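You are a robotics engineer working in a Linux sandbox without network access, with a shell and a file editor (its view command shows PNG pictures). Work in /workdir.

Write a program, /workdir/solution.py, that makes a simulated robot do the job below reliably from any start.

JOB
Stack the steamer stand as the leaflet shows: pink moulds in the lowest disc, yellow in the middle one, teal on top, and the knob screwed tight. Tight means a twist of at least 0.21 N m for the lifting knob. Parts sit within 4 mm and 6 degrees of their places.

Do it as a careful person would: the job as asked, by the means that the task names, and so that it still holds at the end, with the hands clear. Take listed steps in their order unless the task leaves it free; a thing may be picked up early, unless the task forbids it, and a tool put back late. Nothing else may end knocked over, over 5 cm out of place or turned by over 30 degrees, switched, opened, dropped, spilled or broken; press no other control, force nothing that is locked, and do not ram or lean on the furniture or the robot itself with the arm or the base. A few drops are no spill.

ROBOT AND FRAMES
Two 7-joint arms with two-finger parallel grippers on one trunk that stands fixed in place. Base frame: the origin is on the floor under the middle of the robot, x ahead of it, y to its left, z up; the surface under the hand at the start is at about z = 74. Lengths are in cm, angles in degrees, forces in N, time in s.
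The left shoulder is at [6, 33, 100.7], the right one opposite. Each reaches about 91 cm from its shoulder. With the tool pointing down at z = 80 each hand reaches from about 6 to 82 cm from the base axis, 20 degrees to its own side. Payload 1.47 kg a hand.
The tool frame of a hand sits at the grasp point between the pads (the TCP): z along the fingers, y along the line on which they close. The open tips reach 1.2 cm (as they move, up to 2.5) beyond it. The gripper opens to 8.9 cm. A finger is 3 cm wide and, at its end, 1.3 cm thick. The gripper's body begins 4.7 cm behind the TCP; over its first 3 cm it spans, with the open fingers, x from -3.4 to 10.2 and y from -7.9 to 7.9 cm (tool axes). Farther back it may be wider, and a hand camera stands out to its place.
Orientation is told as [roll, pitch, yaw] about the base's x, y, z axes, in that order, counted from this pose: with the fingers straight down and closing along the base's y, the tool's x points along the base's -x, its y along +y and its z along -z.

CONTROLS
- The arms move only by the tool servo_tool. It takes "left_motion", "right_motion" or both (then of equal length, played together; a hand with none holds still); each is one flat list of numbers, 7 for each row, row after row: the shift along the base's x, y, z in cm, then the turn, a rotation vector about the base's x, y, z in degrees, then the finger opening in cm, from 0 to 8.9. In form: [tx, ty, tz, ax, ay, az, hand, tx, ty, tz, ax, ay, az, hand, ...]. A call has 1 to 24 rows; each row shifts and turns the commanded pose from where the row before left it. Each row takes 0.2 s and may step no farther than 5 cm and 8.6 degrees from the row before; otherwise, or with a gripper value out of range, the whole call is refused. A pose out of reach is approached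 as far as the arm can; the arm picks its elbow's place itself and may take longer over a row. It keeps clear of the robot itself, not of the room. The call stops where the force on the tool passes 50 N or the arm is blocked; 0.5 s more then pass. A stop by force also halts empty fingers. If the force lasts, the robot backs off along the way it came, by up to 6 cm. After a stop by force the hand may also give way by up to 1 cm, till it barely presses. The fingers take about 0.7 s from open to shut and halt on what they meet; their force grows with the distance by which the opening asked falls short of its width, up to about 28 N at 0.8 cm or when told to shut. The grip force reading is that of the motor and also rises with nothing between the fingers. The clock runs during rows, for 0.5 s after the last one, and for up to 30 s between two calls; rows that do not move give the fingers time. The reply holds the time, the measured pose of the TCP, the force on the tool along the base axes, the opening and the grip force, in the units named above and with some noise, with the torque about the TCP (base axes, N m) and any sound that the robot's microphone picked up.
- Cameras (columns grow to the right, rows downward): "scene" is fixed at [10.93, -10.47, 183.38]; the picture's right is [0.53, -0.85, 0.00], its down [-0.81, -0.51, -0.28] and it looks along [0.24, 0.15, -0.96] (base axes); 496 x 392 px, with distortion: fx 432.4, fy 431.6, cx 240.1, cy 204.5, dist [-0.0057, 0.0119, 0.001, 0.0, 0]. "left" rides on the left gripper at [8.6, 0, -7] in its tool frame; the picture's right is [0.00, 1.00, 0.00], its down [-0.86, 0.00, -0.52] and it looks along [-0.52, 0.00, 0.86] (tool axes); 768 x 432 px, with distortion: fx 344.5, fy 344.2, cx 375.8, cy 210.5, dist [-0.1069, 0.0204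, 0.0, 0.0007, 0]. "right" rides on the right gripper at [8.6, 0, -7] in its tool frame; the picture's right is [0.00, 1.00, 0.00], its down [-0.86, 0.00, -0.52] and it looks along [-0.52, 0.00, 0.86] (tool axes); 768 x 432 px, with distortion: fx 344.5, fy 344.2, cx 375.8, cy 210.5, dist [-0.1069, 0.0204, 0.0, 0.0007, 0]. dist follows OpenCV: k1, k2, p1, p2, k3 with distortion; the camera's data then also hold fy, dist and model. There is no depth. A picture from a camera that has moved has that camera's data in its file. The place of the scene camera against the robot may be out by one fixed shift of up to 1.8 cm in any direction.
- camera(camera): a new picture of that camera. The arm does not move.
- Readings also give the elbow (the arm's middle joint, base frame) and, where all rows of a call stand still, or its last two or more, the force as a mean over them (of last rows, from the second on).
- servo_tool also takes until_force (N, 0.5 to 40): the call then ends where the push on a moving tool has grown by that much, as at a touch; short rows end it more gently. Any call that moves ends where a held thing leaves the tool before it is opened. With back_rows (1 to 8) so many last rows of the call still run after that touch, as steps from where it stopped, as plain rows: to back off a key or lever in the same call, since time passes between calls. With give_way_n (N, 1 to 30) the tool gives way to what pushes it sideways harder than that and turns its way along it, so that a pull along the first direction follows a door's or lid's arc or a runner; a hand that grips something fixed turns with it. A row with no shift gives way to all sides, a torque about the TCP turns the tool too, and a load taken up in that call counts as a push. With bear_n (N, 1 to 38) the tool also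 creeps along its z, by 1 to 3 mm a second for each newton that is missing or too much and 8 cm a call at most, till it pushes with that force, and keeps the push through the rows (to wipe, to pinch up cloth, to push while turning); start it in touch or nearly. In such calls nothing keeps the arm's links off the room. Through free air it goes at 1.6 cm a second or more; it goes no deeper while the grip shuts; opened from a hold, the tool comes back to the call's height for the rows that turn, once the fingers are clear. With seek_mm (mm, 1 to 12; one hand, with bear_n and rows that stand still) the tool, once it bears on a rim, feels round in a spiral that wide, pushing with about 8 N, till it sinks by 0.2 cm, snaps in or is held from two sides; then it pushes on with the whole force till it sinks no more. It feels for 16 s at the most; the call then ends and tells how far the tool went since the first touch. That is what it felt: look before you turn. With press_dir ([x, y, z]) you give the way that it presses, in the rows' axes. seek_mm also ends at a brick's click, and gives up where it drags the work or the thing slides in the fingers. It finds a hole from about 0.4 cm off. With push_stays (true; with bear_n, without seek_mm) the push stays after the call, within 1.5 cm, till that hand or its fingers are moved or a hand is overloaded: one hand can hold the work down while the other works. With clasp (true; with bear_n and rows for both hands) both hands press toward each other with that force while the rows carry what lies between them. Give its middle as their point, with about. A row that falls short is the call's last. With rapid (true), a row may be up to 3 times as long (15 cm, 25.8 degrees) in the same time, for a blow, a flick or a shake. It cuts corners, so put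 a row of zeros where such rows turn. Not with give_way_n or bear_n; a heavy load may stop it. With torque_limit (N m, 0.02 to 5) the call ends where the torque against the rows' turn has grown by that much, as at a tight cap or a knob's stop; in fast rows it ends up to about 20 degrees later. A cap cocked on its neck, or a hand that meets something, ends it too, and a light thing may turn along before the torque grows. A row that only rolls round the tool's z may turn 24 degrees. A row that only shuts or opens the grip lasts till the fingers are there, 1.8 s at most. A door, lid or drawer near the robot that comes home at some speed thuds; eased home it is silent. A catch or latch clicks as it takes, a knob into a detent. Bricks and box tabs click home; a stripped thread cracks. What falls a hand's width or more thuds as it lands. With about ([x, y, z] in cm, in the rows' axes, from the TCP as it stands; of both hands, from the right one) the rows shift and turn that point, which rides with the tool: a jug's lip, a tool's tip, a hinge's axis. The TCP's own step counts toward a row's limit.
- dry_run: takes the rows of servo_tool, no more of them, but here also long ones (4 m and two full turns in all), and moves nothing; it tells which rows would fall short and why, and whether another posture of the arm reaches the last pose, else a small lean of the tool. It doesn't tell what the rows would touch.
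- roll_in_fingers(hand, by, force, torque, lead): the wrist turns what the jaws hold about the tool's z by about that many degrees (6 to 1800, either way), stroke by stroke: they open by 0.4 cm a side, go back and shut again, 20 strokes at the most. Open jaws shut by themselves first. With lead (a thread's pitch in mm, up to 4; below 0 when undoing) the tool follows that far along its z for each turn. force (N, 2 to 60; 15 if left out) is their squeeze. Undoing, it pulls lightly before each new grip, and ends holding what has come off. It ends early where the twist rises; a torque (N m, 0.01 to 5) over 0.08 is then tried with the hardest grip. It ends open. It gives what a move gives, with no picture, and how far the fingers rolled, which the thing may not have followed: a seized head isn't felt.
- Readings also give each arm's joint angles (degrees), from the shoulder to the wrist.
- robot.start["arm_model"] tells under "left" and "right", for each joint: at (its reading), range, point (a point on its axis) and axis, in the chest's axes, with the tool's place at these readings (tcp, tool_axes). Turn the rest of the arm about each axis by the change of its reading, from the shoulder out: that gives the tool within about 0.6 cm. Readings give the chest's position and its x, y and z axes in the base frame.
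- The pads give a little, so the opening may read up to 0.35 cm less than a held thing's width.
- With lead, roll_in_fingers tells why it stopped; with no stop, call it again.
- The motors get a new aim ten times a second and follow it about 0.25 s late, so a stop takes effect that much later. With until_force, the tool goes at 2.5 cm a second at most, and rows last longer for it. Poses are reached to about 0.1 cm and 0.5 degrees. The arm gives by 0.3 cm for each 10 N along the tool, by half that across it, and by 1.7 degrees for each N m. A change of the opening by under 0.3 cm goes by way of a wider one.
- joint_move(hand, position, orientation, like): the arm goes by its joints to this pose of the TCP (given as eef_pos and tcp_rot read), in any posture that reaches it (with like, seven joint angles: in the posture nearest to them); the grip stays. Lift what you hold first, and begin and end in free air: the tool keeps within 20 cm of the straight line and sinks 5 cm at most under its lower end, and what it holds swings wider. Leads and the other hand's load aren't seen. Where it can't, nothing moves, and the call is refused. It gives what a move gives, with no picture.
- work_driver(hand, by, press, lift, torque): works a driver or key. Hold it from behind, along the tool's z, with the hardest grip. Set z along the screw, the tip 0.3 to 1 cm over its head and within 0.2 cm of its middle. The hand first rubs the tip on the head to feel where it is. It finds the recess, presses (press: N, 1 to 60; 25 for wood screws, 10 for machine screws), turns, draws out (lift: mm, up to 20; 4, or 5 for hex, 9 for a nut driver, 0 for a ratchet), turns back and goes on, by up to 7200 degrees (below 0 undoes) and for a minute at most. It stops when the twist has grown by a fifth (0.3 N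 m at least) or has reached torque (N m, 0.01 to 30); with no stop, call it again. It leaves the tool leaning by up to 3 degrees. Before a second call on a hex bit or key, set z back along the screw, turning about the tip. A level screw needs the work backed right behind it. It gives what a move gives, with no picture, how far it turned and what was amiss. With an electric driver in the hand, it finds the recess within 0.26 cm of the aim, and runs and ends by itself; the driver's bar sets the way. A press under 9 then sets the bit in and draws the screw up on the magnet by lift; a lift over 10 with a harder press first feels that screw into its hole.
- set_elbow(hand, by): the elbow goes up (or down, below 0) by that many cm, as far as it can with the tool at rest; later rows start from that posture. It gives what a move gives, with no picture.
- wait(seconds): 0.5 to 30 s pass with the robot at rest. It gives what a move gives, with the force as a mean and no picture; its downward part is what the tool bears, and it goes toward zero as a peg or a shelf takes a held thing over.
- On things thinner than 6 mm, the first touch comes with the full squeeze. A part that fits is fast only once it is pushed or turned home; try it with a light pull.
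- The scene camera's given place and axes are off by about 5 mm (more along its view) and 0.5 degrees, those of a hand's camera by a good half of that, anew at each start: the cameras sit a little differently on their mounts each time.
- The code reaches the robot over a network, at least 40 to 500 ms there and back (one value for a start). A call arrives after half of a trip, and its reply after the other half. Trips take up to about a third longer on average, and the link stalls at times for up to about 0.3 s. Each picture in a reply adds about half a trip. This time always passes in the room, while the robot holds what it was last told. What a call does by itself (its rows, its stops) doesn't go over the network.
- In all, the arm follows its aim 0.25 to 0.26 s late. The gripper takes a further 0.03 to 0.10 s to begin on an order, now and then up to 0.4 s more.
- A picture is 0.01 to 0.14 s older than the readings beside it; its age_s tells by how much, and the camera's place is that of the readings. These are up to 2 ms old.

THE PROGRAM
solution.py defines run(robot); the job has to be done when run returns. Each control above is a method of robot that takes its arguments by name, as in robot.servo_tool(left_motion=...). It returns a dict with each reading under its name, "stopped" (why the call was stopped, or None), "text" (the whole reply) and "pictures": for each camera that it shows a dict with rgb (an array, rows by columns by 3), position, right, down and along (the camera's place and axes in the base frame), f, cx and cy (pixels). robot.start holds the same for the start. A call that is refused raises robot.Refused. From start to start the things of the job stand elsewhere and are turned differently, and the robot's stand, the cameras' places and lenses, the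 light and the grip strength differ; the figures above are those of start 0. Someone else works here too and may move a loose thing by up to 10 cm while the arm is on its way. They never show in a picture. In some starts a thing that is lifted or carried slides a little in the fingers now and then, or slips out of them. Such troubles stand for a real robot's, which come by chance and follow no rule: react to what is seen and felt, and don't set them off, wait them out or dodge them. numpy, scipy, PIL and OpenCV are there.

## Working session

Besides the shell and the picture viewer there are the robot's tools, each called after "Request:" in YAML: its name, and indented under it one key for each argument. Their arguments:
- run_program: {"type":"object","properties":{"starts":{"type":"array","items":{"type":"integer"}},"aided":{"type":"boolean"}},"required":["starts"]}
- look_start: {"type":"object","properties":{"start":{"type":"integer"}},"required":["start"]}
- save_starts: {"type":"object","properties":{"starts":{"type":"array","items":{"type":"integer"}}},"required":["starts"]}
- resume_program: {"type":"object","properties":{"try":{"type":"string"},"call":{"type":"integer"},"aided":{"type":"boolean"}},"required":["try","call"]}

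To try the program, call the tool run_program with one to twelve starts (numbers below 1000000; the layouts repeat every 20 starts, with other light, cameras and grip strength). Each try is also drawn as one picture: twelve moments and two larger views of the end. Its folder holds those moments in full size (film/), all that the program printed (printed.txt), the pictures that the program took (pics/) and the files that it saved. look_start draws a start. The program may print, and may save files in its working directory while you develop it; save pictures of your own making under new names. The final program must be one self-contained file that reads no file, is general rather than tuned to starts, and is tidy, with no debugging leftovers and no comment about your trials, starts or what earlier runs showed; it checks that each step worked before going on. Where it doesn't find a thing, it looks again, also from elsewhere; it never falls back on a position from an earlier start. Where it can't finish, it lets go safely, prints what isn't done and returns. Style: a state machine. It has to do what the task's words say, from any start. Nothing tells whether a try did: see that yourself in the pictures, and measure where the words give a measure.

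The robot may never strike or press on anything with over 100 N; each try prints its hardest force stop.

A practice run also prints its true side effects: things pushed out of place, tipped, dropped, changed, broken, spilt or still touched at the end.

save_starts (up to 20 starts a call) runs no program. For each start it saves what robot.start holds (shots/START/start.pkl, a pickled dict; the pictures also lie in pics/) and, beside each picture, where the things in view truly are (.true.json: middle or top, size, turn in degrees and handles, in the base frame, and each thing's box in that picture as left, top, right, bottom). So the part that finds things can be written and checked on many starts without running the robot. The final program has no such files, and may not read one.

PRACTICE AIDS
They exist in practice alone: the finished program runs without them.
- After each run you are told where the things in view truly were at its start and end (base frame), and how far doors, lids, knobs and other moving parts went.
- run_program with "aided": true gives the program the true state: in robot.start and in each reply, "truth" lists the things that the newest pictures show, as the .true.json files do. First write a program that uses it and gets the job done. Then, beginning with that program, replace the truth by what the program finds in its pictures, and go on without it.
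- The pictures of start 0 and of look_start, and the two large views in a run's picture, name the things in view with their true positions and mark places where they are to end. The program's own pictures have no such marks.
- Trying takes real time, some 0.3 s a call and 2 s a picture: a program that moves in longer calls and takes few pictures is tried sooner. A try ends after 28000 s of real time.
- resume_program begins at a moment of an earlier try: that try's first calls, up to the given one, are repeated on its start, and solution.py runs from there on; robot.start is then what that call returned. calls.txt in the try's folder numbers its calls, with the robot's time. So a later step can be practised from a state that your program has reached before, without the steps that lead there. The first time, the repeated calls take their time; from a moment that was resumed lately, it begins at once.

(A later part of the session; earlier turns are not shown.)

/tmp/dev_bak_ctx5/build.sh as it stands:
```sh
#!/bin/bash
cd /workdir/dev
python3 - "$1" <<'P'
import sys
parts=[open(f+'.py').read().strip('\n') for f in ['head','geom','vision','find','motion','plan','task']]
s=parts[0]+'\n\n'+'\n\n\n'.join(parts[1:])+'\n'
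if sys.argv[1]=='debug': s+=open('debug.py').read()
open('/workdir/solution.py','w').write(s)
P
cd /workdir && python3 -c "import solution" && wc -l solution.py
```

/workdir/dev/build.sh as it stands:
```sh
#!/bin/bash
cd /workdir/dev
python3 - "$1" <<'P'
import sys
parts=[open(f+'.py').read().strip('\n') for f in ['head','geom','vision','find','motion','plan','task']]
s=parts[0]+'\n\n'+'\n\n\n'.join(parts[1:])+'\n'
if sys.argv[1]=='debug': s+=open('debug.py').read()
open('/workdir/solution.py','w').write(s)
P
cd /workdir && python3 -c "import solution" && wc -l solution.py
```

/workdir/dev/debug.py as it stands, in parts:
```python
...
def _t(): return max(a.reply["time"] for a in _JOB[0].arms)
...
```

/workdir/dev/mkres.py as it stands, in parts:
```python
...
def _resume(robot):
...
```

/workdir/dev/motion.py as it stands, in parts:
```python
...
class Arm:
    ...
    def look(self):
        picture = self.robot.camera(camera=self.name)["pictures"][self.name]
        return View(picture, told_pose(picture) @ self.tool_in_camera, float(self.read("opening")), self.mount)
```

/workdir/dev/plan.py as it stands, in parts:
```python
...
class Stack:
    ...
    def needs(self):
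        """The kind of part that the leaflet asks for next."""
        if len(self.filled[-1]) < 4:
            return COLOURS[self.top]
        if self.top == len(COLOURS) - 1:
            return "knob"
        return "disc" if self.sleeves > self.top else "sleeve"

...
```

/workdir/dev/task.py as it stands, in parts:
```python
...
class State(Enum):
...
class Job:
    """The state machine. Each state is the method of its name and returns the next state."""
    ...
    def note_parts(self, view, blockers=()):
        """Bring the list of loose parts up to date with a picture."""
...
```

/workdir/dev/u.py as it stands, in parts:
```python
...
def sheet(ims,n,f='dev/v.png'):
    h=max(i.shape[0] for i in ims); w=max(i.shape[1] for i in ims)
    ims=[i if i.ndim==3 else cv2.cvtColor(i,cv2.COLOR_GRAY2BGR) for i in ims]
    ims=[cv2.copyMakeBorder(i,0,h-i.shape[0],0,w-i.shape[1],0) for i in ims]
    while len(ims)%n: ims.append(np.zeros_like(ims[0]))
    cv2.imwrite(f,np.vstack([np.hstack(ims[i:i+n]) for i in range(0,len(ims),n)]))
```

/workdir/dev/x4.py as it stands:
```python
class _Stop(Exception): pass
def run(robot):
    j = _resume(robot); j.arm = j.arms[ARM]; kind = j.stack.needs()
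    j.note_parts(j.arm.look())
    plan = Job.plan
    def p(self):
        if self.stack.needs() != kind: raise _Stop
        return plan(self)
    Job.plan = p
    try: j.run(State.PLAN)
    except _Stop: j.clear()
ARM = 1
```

```bash
cd /workdir; cat dev/find.py
```

```text
# ---------------------------------------------------------------- finding things

CELL = 0.25
SMALL_TURNS = range(-8, 9, 2)


def circle_votes(view, grid, radius, z):
    """For each place of a grid on the table: how well the picture shows a level circle round it at this height."""
    soft = cv2.GaussianBlur(view.rgb, (0, 0), max(0.3 * CELL * view.focal[0] / (view.eye[2] - z), 0.3))
    pixels = view.project(np.dstack([*grid, np.full_like(grid[0], z)]))
    tensor = edge_tensor(sample(soft, pixels), 0.8)
    field = tensor / (tensor[..., :1] + 2 * view.faint) * view.shows_room(pixels)[..., None]
    cells = np.arange(-math.ceil(radius / CELL) - 3, math.ceil(radius / CELL) + 4)
    u, v = np.meshgrid(cells, cells)
    band = np.exp(-0.5 * (np.hypot(u, v) - radius / CELL) ** 2)
    return sum(cv2.filter2D(field[..., channel], -1, band * wave(2 * np.arctan2(v, u)) / band.sum(),
                            borderType=cv2.BORDER_CONSTANT) for channel, wave in ((1, np.cos), (2, np.sin)))


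def grid_under(view, z):
    """Places at this height all over the picture."""
    height, axis = view.eye[2] - z, view.camera[:3, 2]
    centre = view.eye + axis * height / max(-axis[2], 0.6)
    steps = np.arange(-1.3 * height, 1.3 * height, CELL)
    return np.meshgrid(centre[0] + steps, centre[1] + steps)


def summits(votes, least, count):
    """The indices of the highest peaks of a map."""
    rows, columns = np.nonzero((votes == cv2.dilate(votes, np.ones((7, 7)))) & (votes > least))
    return [(rows[k], columns[k]) for k in np.argsort(-votes[rows, columns])[:count]]


def likely_poses(view, circles, z, count, yaws=(0,)):
    """The likeliest poses for an upright thing that has these circles and its foot at this height."""
    x, y = grid_under(view, z + circles[0].z)
    maps = {(r, up): circle_votes(view, (x, y), r, z + up) for r, up in {circle[:2] for circle in circles}}
    by_yaw = []
    for yaw in yaws:
        shifts = np.rint(carry(spun(yaw), [(c.x, c.y, 0.0) for c in circles]) / CELL).astype(int)
        by_yaw.append(np.mean([np.roll(maps[c[:2]], -shift[1::-1], (0, 1)) for c, shift in zip(circles, shifts)], 0))
    votes, turns = np.max(by_yaw, 0), np.take(yaws, np.argmax(by_yaw, 0))
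    return [pose_at((x[at], y[at], z), turn(turns[at] * UP)) for at in summits(votes, 0.1, count)]


def best_fit(view, shape, poses, spread=FLAT, blockers=(), axes=np.eye(3)):
    """The fit that starts from the best of the given poses."""
    start = best_pose(view, shape, poses, blockers)
    return start if start is NO_FIT else refine(view, shape, start.pose, spread, blockers, axes)


def around(pose, reach, yaws=(0,), rises=(0,)):
    steps = np.linspace(-reach, reach, 2 * round(reach / 0.2) + 1)
    shifts = np.zeros((len(rises) * len(steps) ** 2, 4, 4))
    shifts[:, 2::-1, 3] = list(itertools.product(rises, steps, steps))
    return np.vstack([pose @ spun(yaw) + shifts for yaw in yaws])


def fit_near(view, shape, pose, spread=FLAT, blockers=(), reach=0.6, yaws=(0,), rises=(0,)):
    """The fit of a shape that lies within reach of the pose."""
    return best_fit(view, shape, around(pose, reach, yaws, rises), spread, blockers)


def likely_plates(view, shape, z, count, period=90):
    circles = [arc for arc in shape.arcs if arc.r > 1.5 and arc.side != NEAR]
    return likely_poses(view, circles, z, count, range(0, period, 4))


def find_bare_stand(view):
    """The fit of a plate with a rod on it, if the picture shows one."""
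    shape, rod = plate_shape(rod=ROD_H), Shape([], [Drum(ROD_R, HUB_H + 0.3, ROD_H - THREAD_H)], [])
    for pose in likely_plates(view, shape, PLATE_Z, 4):
        fit = fit_near(view, shape, pose, yaws=SMALL_TURNS, rises=(-0.5, 0.0, 0.5))
        if fit.quality > 0.6 and fit.share > 0.3 and refine(view, rod, fit.pose, FLAT / 10).quality > 0.45:
            return fit
    return None


def colour_masks(colours):
    """Which of the colours could be those of a mould's wall."""
    logs = np.log(colours + 4.0)
    red, blue = logs[..., 0] - logs[..., 1], logs[..., 2] - logs[..., 1]
    return {"pink": (red > 0.4) & (blue > -0.15), "yellow": (red > -0.15) & (blue + 1.5 * red < -0.35),
            "teal": (red < -0.25) & (blue > -0.4)}


def mould_colour(view, pose, blockers):
    """Tell a mould by the colour of its wall; None if it has none of the three."""
    points = np.vstack([ring(r, z, 36) for r, z in ((2.6, 3.15), (2.56, 2.85), (2.6, 2.2))])
    colours = view.colours(carry(pose, points), blockers)
    if len(colours) < 20:
        return None
    shares = {colour: mask.mean() for colour, mask in colour_masks(colours).items()}
    colour = max(shares, key=shares.get)
    return colour if shares[colour] > 0.15 else None


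def brightness(view, pose, r, z, blockers):
    """How bright a ring on a part is, against the picture as a whole."""
    colours = view.colours(carry(pose, ring(r, z)), blockers)
    return float(np.median(colours) / view.level) if len(colours) > 5 else math.nan


def kind_of(view, shape, fit, blockers=()):
    """The kind of part that a fitted shape shows, if the fit is good and the colours agree."""
    if fit.quality < (0.42 if shape is MOULD else 0.6) or fit.share < 0.4:
        return None
    if shape is MOULD:
        return mould_colour(view, fit.pose, blockers)
    top = brightness(view, fit.pose, 1.0, 3.0, blockers)
    if shape is SLEEVE:
        return "sleeve" if top > 0.5 and brightness(view, fit.pose, 0.2, 2.9, blockers) < 0.8 * top else None
    if shape is KNOB:
        return "knob" if brightness(view, fit.pose, 1.3, 2.5, blockers) < 0.45 else None
    return "disc"


@dataclass(eq=False)
class Part:
    kind: str
    pose: np.ndarray
    quality: float = 1.0
    fallen: bool = False

    @property
    def place(self):
        return self.pose[:3, 3]

    @property
    def middle(self):
        return carry(self.pose, KINDS[self.kind].height / 2 * UP)

    @property
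    def radius(self):
        return KINDS[self.kind].radius

    @property
    def shape(self):
        return KINDS[self.kind].fallen if self.fallen else KINDS[self.kind].shape

    @property
    def blocker(self):
        return self.pose, self.shape.solids

    @property
    def tilt(self):
        """How far it is from standing; a sleeve stands on either end."""
        return abs(wrap(tilt_of(self.pose), 180)) if self.kind == "sleeve" else tilt_of(self.pose)

    def moved(self, by):
        return replace(self, pose=by @ self.pose)

    def hull(self):
        drums = KINDS[self.kind].fallen.solids
        return carry(self.pose, np.vstack([ring(drum.r, z, 16) for drum in drums for z in (drum.z0, drum.z1)]))

    def points(self):
        """Points on its top, for keeping the hand clear."""
        if self.fallen:
            return self.hull()
        height = KINDS[self.kind].height
        rim = ring(self.radius, PLATE_H if self.kind == "disc" else height, int(6 * self.radius))
        return carry(self.pose, np.vstack([rim, ring(1.4, height, 8)]))

    def overlaps(self, other):
        """Whether the two cannot both be there. A mould may stand anywhere on a disc, other parts beside its hub."""
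        kinds = {self.kind, other.kind}
        if "disc" in kinds and len(kinds) > 1:
            return apart(self.middle, other.middle) < 2 * HUB_R - 0.5
        return apart(self.middle, other.middle) < self.radius + other.radius - 1.4


def part_near(view, shape, pose, blockers):
    """The part of this shape that the picture shows near the pose, if any. It may lean, as on the rim of a tray."""
    yaws = SMALL_TURNS if shape is DISC else (0,)
    fit = fit_near(view, shape, pose, FLAT, blockers, 0.8, yaws)
    if 0.3 < fit.quality < 0.7:
        leaning = refine(view, shape, refine(view, shape, fit.pose, LOOSE, blockers).pose, LOOSE, blockers)
        fit = leaning if leaning.quality > max(fit.quality + 0.15, 0.68) else fit
    kind = kind_of(view, shape, fit, blockers)
    return Part(kind, fit.pose, fit.quality) if kind and abs(fit.pose[2, 3] - pose[2, 3]) < 1.1 else None


def blob_votes(view, grid, kind, z):
    """For each place of a grid: how much a patch of the part's size and colour stands out there at this height."""
    pixels = view.project(np.dstack([*grid, np.full_like(grid[0], z)]))
    colours, shown = sample(view.rgb, pixels).astype(np.float32), view.shows_room(pixels).astype(np.float32)
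    shade = np.float32(shown * (colour_masks(colours)[kind] if kind in COLOURS else -np.log(colours[..., 0] + 10)))
    inner, outer = (cv2.GaussianBlur(shade, (0, 0), size) / (cv2.GaussianBlur(shown, (0, 0), size) + 1e-6)
                    for size in np.array([0.6, 1.2]) * KINDS[kind].radius / CELL)
    return (inner - outer) * shown


def likely_middles(view, kind, z):
    """The likeliest places at this height for the middle of a part that lies anyhow."""
    x, y = grid = grid_under(view, z)
    votes = circle_votes(view, grid, HUB_R + 0.1, z) if kind == "sleeve" else blob_votes(view, grid, kind, z)
    return [np.array([x[at], y[at], z]) for at in summits(votes, 0.08, 100)]


def resting_pose(kind, middle, floor, tilt, way):
    """The pose of a part that lies tilted on a floor of this height, with its middle over the given place."""
    pose = pose_at(middle, turn(tilt * heading(way))) @ pose_at(-KINDS[kind].height / 2 * UP)
    return pose_at((floor - Part(kind, pose).hull()[:, 2].min()) * UP) @ pose


def has_its_colour(view, part, blockers):
    inside = np.vstack([ring(0.6 * part.radius, z, 12) for z in (1.6, 2.2, 2.8)])
    if part.kind in COLOURS:
        colours = view.colours(part.hull() * 0.9 + part.middle * 0.1, blockers)
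        return len(colours) > 20 and colour_masks(colours)[part.kind].mean() > 0.4
    colours = view.colours(carry(part.pose, inside), blockers)
    if len(colours) < 12 or any(mask.mean() > 0.3 for mask in colour_masks(colours).values()):
        return False
    light = np.median(colours) / view.level
    return light > 0.5 if part.kind == "sleeve" else light < 0.45


def fallen_near(view, kind, middle, floor, blockers):
    """The part of this kind that the picture shows near the place, however it lies, if there is one."""
    shape = KINDS[kind].fallen
    poses = [resting_pose(kind, middle, floor, tilt, way)
             for tilt in (0, *KINDS[kind].rests) for way in range(0, 360 if 0 < tilt < 180 else 1, 15)]
    starts = sorted((best_pose(view, shape, around(pose, 1.0), blockers) for pose in poses), key=evidence_of)
    fit = max((refine(view, shape, start.pose, RESTING, blockers) for start in starts[-8:]), key=evidence_of)
    part = Part(kind, fit.pose, fit.quality, tilt_of(fit.pose) > 30)
    if fit.quality < (0.5 if kind in COLOURS else 0.73) or fit.share < 0.6 or not has_its_colour(view, part, blockers):
        return None
    if part.fallen or kind in COLOURS:
        return part
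    fit = refine(view, part.shape, fit.pose, RESTING, blockers)
    return Part(kind, fit.pose, fit.quality) if kind_of(view, part.shape, fit, blockers) else None


def find_fallen(view, kind, floor, blockers, unexplained, known):
    """Parts of one kind that lie anyhow on a floor at places still unexplained; the known places are tried first."""
    if kind == "disc":
        poses = [pose for rise in (1.5, 3.2) for pose in likely_plates(view, DISC, floor + rise, 2)]
        found = [part_near(view, DISC, pose, blockers) for pose in poses if unexplained(pose[:3, 3])]
    else:
        z = floor + KINDS[kind].radius
        middles = filter(unexplained, [place for place in known if abs(place[2] - z) < 1] + likely_middles(view, kind, z))
        found = [fallen_near(view, kind, middle, floor, blockers) for middle in itertools.islice(middles, 4)]
    return filter(None, found)


def find_parts(view, leaflet, blockers=(), known=()):
    """The loose parts in a picture: those that stand upright, and the known ones if they are still there."""
    z = TABLE_Z + TRAY_FLOOR / 2
    guesses = [(part.shape, part.pose) for part in known] + [(DISC, pose) for pose in likely_plates(view, DISC, z, 3)]
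    for shape, circles, count in ((MOULD, MOULD.arcs[:2], 14), (SLEEVE, SLEEVE.arcs[::2], 5),
                                  (KNOB, [Arc(KNOB_R, 2.3, ROUND)], 6)):
        guesses += [(shape, pose) for pose in likely_poses(view, circles, z, count)]
    found = [part_near(view, shape, pose, blockers) for shape, pose in guesses
             if not leaflet_hides(leaflet, view.eye, pose[:3, 3] + 2 * UP)]
    parts = []
    for part in sorted(filter(None, found), key=lambda part: (part.kind != "disc", -part.quality)):
        if not any(part.overlaps(other) for other in parts):
            parts.append(part)
    return parts


def flat_places(views, corners):
    """Places between the corners round which the pictures show no strong edge, such as a tray's rim."""
    x, y = np.meshgrid(*(np.arange(low - 4, high + 4, CELL) for low, high in zip(corners.min(0), corners.max(0))))
    points = np.dstack([x, y, np.full_like(x, TABLE_Z + TRAY_FLOOR / 2)])
    edges = weights = 1e-9
    for view in views:
        pixels = view.project(points)
        weight = view.shows_room(pixels) / ((points - view.eye) ** 2).sum(-1)
        edges, weights = edges + weight * sample(view.field[..., 0], pixels), weights + weight
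    rough = cv2.dilate(edges / weights, cv2.getStructuringElement(cv2.MORPH_ELLIPSE, (23, 23)))
    border = cv2.convexHull(corners.astype(np.float32))
    return [place for place in points[::6, ::6][rough[::6, ::6] < 0.5]
            if cv2.pointPolygonTest(border, tuple(place[:2]), False) > 0]


def leaflet_point(across_it, up_it):
    """A point of the leaflet in its own frame, from cm to the left of its middle and cm up from its foot."""
    slant = math.hypot(LEAFLET_DEPTH, LEAFLET_H)
    return up_it * LEAFLET_DEPTH / slant, across_it, up_it * LEAFLET_H / slant


def leaflet_points(leaflet):
    """Points on the leaflet and on the prop behind it, for keeping the hand clear."""
    face = [leaflet_point(y, up) for y in np.linspace(-0.5, 0.5, 22) * LEAFLET_WIDTH for up in np.linspace(0, 30, 16)]
    flank = [(x + back, y, z) for x, y, z in face if abs(y) > 20.9 for back in (2, 4, 7, 10)]
    return carry(leaflet, face + flank)


def on_table(leaflet, place):
    x, y, _ = carry(np.linalg.inv(leaflet), place)
    return x > -TABLE_BEFORE_LEAFLET and abs(y) < TABLE_BESIDE_LEAFLET


def leaflet_hides(leaflet, eye, point):
    eye, point = carry(np.linalg.inv(leaflet), [eye, point])
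    front = np.array([-LEAFLET_H, 0.0, LEAFLET_DEPTH])
    if point @ front > 0 or eye @ front < 0:
        return False
    hit = eye + (point - eye) * (eye @ front) / ((eye - point) @ front)
    return abs(hit[1]) < LEAFLET_WIDTH / 2 and hit[2] < LEAFLET_H


def find_leaflet(views):
    """The pose of the leaflet's foot: where white paper lies inside its border and not outside."""
    def border(inset):
        half = LEAFLET_WIDTH / 2 - inset
        return np.array([leaflet_point(y, inset) for y in np.linspace(-19, 19, 14)]
                        + [leaflet_point(side * half, up) for side in (-1, 1) for up in np.linspace(2, 20, 8)])

    papers = [cv2.GaussianBlur(np.log(view.rgb[..., 2].astype(np.float32) + 10), (0, 0), 1.5) for view in views]
    best, score = np.array([68.0, 0.0, 0.0]), 0.0
    for step, counts in ((1.0, (26, 24, 3)), (0.3, (5, 5, 5))):
        axes = [centre + size * np.arange(-n, n + 1) for centre, size, n in zip(best, (step, step, 3 * step), counts)]
        tries = np.stack(np.meshgrid(*axes), -1).reshape(-1, 3)
        turns, places = turn(tries[:, 2:] * UP), np.c_[tries[:, :2], np.full(len(tries), TABLE_Z)]
        scores = np.zeros(len(tries))
        for view, paper in zip(views, papers):
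            inner, outer = (view.project(np.einsum("pij,nj->pni", turns, border(inset)) + places[:, None])
                            for inset in (step + 0.2, -step - 0.2))
            contrast = np.tanh(2 * (sample(paper, inner) - sample(paper, outer)))
            scores += (contrast * (view.shows_room(inner) & view.shows_room(outer))).sum(1)
        best, score = tries[scores.argmax()], scores.max()
    return pose_at((best[0], best[1], TABLE_Z), turn(best[2] * UP)) if score > 12 else None


def fit_held(view, part):
    """Where a part is between the fingers. It may have slid, or swung about the line on which they close."""
    axes, expected, shape = view.tool[:3, :3], view.tool @ part.pose, part.shape
    grip, steps = carry(view.tool, (0.0, 0.0, 1.8)), np.linspace(-1.4, 1.4, 15)
    spins = range(-12, 13, 3) if part.kind == "disc" else [0]

    def search(angle, spread):
        swung = pose_at(grip, turn(axes[:, 1] * angle)) @ pose_at(-grip) @ expected
        poses = [pose_at(axes @ (x, 0.0, z)) @ swung @ spun(spin) for spin in spins for x in steps for z in steps]
        return best_fit(view, shape, poses, spread, axes=axes)

    slid = refine(view, shape, expected, SLID, axes=axes)
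    if slid.quality < 0.7:
        slid = max(slid, search(0, SLID), key=quality_of)
    swung = refine(view, shape, slid.pose, SWUNG, axes=axes)
    if swung.quality < 0.6:
        swung = max([swung] + [search(angle, SWUNG) for angle in range(-40, 41, 5)], key=quality_of)
    if part.kind == "disc":
        return refine(view, shape, swung.pose, LOOSE)
    return swung if swung.quality > slid.quality + 0.18 else slid


def fit_mount(sightings, shape):
    """The camera's true seat on the hand from (view, fit) sightings of one plate, and the misfit in pixels."""
    first = sightings[0][1].pose
    edges = []
    for view, fit in sightings:
        quarters = 90 * round((bearing(first[:3, 0]) - bearing(fit.pose[:3, 0])) / 90)
        line = outline(view, shape, fit.pose @ spun(quarters))
        offsets, weights = nearest_edges(view, line, 1.0)
        edges.append((view, line, line.pixels + offsets[:, None] * line.normals, weights))

    def misfits(unknown):
        pose = pose_at((*unknown[6:8], PLATE_Z), turn(unknown[8] * UP))
        for view, _ in sightings:
            view.remount(unknown[:6])
        return np.concatenate([weights * ((view.project(carry(pose, line.points)) - found) * line.normals).sum(1)
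                               for view, line, found, weights in edges] + [unknown[:6] / (0.3, 0.3, 0.3, 0.5, 0.5, 0.5)])

    start = np.r_[np.zeros(6), first[:2, 3], bearing(first[:3, 0])]
    solved = least_squares(misfits, start, loss="soft_l1", f_scale=0.4, x_scale=0.1)
    return solved.x[:6], float(np.percentile(np.abs(solved.fun), 75))
```

```bash
cd /workdir; for s in 56 58; do echo == $s; ls runs/026_start$s | tr '\n' ' ' | cut -c1-600; echo; tail -22 runs/026_start$s/log.txt | cut -c1-190; tail -8 runs/026_start$s/calls.txt | cut -c1-120; done; cat dev/dig.py
```

```text
== 56
calls.txt film film.png log.txt meta.pkl model_0068.pkl model_0141.pkl model_0191.pkl model_0257.pkl model_0310.pkl model_0371.pkl model_0433.pkl model_0479.pkl model_0526.pkl model_0571.pkl model_0634.pkl model_0696.pkl model_0765.pkl model_0772.pkl model_0801.pkl model_0846.pkl model_0891.pkl model_0938.pkl model_0952.pkl pics printed.txt solution.py 

   glide True [8, 5, 238] [4, 0, 166] [5, -3, 80] [2, -8, 0]
   left [ 0.02 -0.08  0.08 -0.   -0.1   0.04] F [-0.6 -0.4 -1.3] j [ 14.  27.  13.  96.  -7.  58. -38.] w -43
[934] RELEASE
[938] CHECK
   pic 86
Placed: teal.
   stack True [60.84  3.34] [21.51 68.11 21.75] q 0.60 sh 0.81 dz -0.04 tilt 0.5
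   part teal [59.02  8.07 84.2 ] tilt 0.9 q 0.77 misturn 0.2 open 6.83 0.1
[938] TURN_DISC
[938] PLAN
   errand left teal [ 56.9  -14.05  77.32] lean 40 cost 42.4 hole None [51.45 45.24 74.32] w 33 cpu 5.5
   fallen teal [ 56.72 -14.02  75.74] axis [-0.11  0.02 -0.99] q0.61
[938] APPROACH
   pic 87
   fallen teal [ 56.37 -13.91  75.87] axis [-0.03 -0.01 -1.  ] q0.78
[952] GRASP
   part teal [ 56.42 -13.9   77.47] tilt 178.3 q 0.78 misturn 0.2 open 6.83 0.1
[952] PLAN
   errand right teal [ 56.42 -13.9   77.47] lean -30 cost 42.4 hole None [ 43.31 -24.43  74.38] w 53 cpu 6.8
   fallen teal [ 56.37 -13.91  75.87] axis [-0.03 -0.01 -1.  ] q0.78
[952] APPROACH
   pic 88
431 937.0 s servo_tool
432 938.5 s servo_tool
433 938.9 s camera
434 952.3 s servo_tool
435 952.6 s camera
436 971.1 s servo_tool
437 975.3 s servo_tool
438 975.6 s camera
== 58
calls.txt film film.png log.txt meta.pkl model_0061.pkl model_0144.pkl model_0205.pkl model_0251.pkl model_0296.pkl model_0355.pkl model_0406.pkl model_0449.pkl model_0478.pkl model_0519.pkl model_0560.pkl model_0590.pkl pics printed.txt solution.py 

[561] TURN_DISC
[561] PLAN
   errand left yellow [43.25 32.58 74.2 ] lean 0 cost 2.2 hole 3 [53.14  8.72 79.7 ] w -29 cpu 0.1
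[561] APPROACH
   pic 53
[572] GRASP
   glide True [4, 4, 431] [-2, -5, 217] [4, -1, 1]
   part yellow [43.23 32.98 74.34] tilt 0.0 q 0.81 misturn -0.6 open 5.23 27.4
[586] CARRY
   ! left [ 46.17  25.64  98.8    0.3   -0.5  147.4 ] -> [ 53.17   8.72  93.9   -0.    -0.1  143.85] F [-1.4 -2.4 -1.5] o 4.52 j [ 19. -12.  -8. 126.  -2.  66. -21.] heard: thud | stopped in
   travel failed left [ 46.17  25.64  98.8    0.3   -0.5  147.4 ] [ 53.17   8.72  93.9   -0.    -0.1  143.85]
[589] CARRY
[589] LOST
The yellow part has slipped out; looking for it.
   pic 54
   fallen yellow [36.91 19.63 75.75] axis [-0.   -0.01 -1.  ] q0.80
[590] PLAN
   errand right yellow [36.91 19.64 77.35] lean -30 cost 42.9 hole None [63.26  3.2  74.2 ] w -89 cpu 5.4
   fallen yellow [36.91 19.63 75.75] axis [-0.   -0.01 -1.  ] q0.80
[590] APPROACH
   elbow right [ -1.91  -6.65 111.57] -> [  9.46  -9.74 119.16] [ 85.  42. -15.  84. -21.  63. -66.]
   pic 55
278 585.5 s servo_tool
279 588.8 s servo_tool
280 590.0 s servo_tool
281 590.2 s camera
282 603.6 s servo_tool
283 608.7 s servo_tool
284 610.4 s set_elbow
285 610.5 s camera
import sys,re,glob,numpy as np
for pat in sys.argv[1:]:
  for d in sorted(glob.glob('runs/'+pat+'*')):
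    L=open(d+'/log.txt' if __import__('os').path.exists(d+'/log.txt') else d+'/printed.txt').read().split('\n'); t='0'; st=''; out=[]; n=0; hq=[];sq=[];mis=[];el=0; kind=''
    for l in L:
        m=re.match(r'\[(\d+)\] (\w+)',l)
        if m:
            t,st=m.groups()
            if st in('SEARCH','LOST','GIVE_UP','SET_DOWN') or (st=='FIND_STAND' and n): out.append(f'{t} {st}')
            continue
        if l.startswith('Placed'): n+=1
        elif l.startswith('   errand'):
            kind=l.split()[2]; lean=int(re.search(r'lean (\S+)',l)[1]); c=float(re.search(r'cost (\S+)',l)[1])
            if c>9 or abs(lean)>10: out.append(f'{t}'+l[9:60]+' c%.0f'%c)
        elif l.startswith('   held'):
            q=float(l.split()[2]); hq.append(q); dd=np.array(re.search(r' d \[(.*?)\]',l)[1].split(),float); sw=float(l.split()[-1])
            if np.linalg.norm(dd)>0.35 or abs(sw)>2 or q<0.55: out.append(f'{t} {st} {kind} slid {dd} {sw} q{q}')
        elif l.startswith('   stack'):
            q=float(re.search(r' q (\S+)',l)[1]); sq.append(q)
            if 'False' in l or q<0.55: out.append(f'{t} {st} {kind}'+l[2:110])
        elif l.startswith('   part') and st=='CHECK': mis.append(float(re.search(r'misturn (\S+)',l)[1]))
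        elif l.startswith('   elbow'): el+=1
        elif l.startswith('   !'):
            if st=='FEEL_WAY' and 'first touch' in l: out.append(f'{t} seek {kind} '+l.split('first touch:')[1][:24])
            elif 'as much as was asked' not in l or st not in('SEAT','THREAD','SET_DOWN') or 'sound' in l: out.append(f'{t} {st} {kind} '+re.sub(r'\s+',' ',l)[:330])
        elif l.startswith('   roll'): out.append('roll '+' '.join(re.findall(r'eef_pos: (\[.*?\])',l)+re.findall(r'rolled: (\S+)',l)+re.findall(r'stopped: (.*)',l)))
        elif l.startswith(('   travel','   unwind')): out.append(f'{t} {st} '+re.sub(r'\s+',' ',l))
        elif l and not l.startswith('   '): out.append(f'{t} {l[:110]}')
    print('==',d[5:],'placed',n,'t',t,'heldq %.2f stackq %.2f'%(min(hq or [0]),min(sq or [0])),'misturn',max(map(abs,mis or [0])),'elbow',el)
    lim=int(__import__('os').environ.get('N',14))
    for o in (out if len(out)<=lim else out[:lim-3]+['...']+out[-3:]): print('  ',o)
```

```bash
cd /workdir; sed -i 's/^ARM = 1/ARM = 0/' dev/x4.py; python3 dev/mkres.py runs/026_start58/model_0590.pkl dev/x4.py; ls runs | tail -3
```

```text
1931 solution.py
026_start58
026_start59
026_start61
```

Request:
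resume_program:
  try: "026_start58"
  call: 281

```text
start 58: the program ran to its end; ended at 1169 s after 135 calls; force stops 0; side effects: none; picture: runs/027_start58/film.png
truly, at the start (base frame, cm): steamer stand middle [49.0, 11.7, 81.0], turned 144.0 degrees; pink cake mould middle [55.3, 59.4, 75.6], turned -44.0 degrees; pink cake mould middle [51.5, 41.5, 76.0], turned -90.0 degrees; pink cake mould middle [42.1, -27.0, 76.0], turned -88.0 degrees; pink cake mould middle [49.8, -9.6, 76.0], turned -88.0 degrees; spacer sleeve middle [63.2, 50.6, 75.9], turned -170.0 degrees; steamer disc middle [64.0, 38.7, 75.2], turned -90.0 degrees; yellow cake mould middle [43.3, 32.9, 76.0], turned -90.0 degrees; yellow cake mould middle [51.5, 50.1, 76.0], turned -90.0 degrees; yellow cake mould middle [41.9, -18.4, 76.0], turned -88.0 degrees; yellow cake mould middle [50.6, -28.9, 76.0], turned 1.0 degrees; spacer sleeve middle [44.9, -37.7, 75.5], turned 10.0 degrees; steamer disc middle [62.5, -15.0, 75.2], turned -88.0 degrees; teal cake mould middle [41.9, 41.4, 76.0], turned -179.0 degrees; teal cake mould middle [51.5, 32.9, 76.0], turned -90.0 degrees; teal cake mould middle [41.6, -9.8, 76.0], turned -88.0 degrees
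truly, at the end (base frame, cm): steamer stand middle [49.0, 11.7, 81.0], turned 144.0 degrees; pink cake mould middle [54.0, 12.6, 76.7], turned -50.0 degrees; pink cake mould middle [48.1, 16.8, 76.7], turned -81.0 degrees; pink cake mould middle [49.8, 6.5, 76.7], turned -125.0 degrees; pink cake mould middle [43.8, 10.9, 76.7], turned -35.0 degrees; steamer disc middle [49.0, 11.7, 81.4], turned -81.0 degrees; yellow cake mould middle [42.3, -27.2, 76.9], turned 99.0 degrees; yellow cake mould middle [52.0, 16.0, 81.3], turned -96.0 degrees; yellow cake mould middle [44.9, 14.7, 81.3], turned -48.0 degrees; yellow cake mould middle [46.0, 7.6, 81.3], turned -6.0 degrees; spacer sleeve middle [44.9, -37.7, 75.5], turned 10.0 degrees; steamer disc middle [62.5, -15.0, 75.2], turned -88.0 degrees; teal cake mould middle [41.8, 41.5, 76.0], turned -179.0 degrees; teal cake mould middle [51.5, 32.9, 76.0], turned -90.0 degrees; teal cake mould middle [41.6, -9.8, 76.0], turned -88.0 degrees; teal cake mould middle [50.1, -18.2, 76.0], turned -88.0 degrees
```

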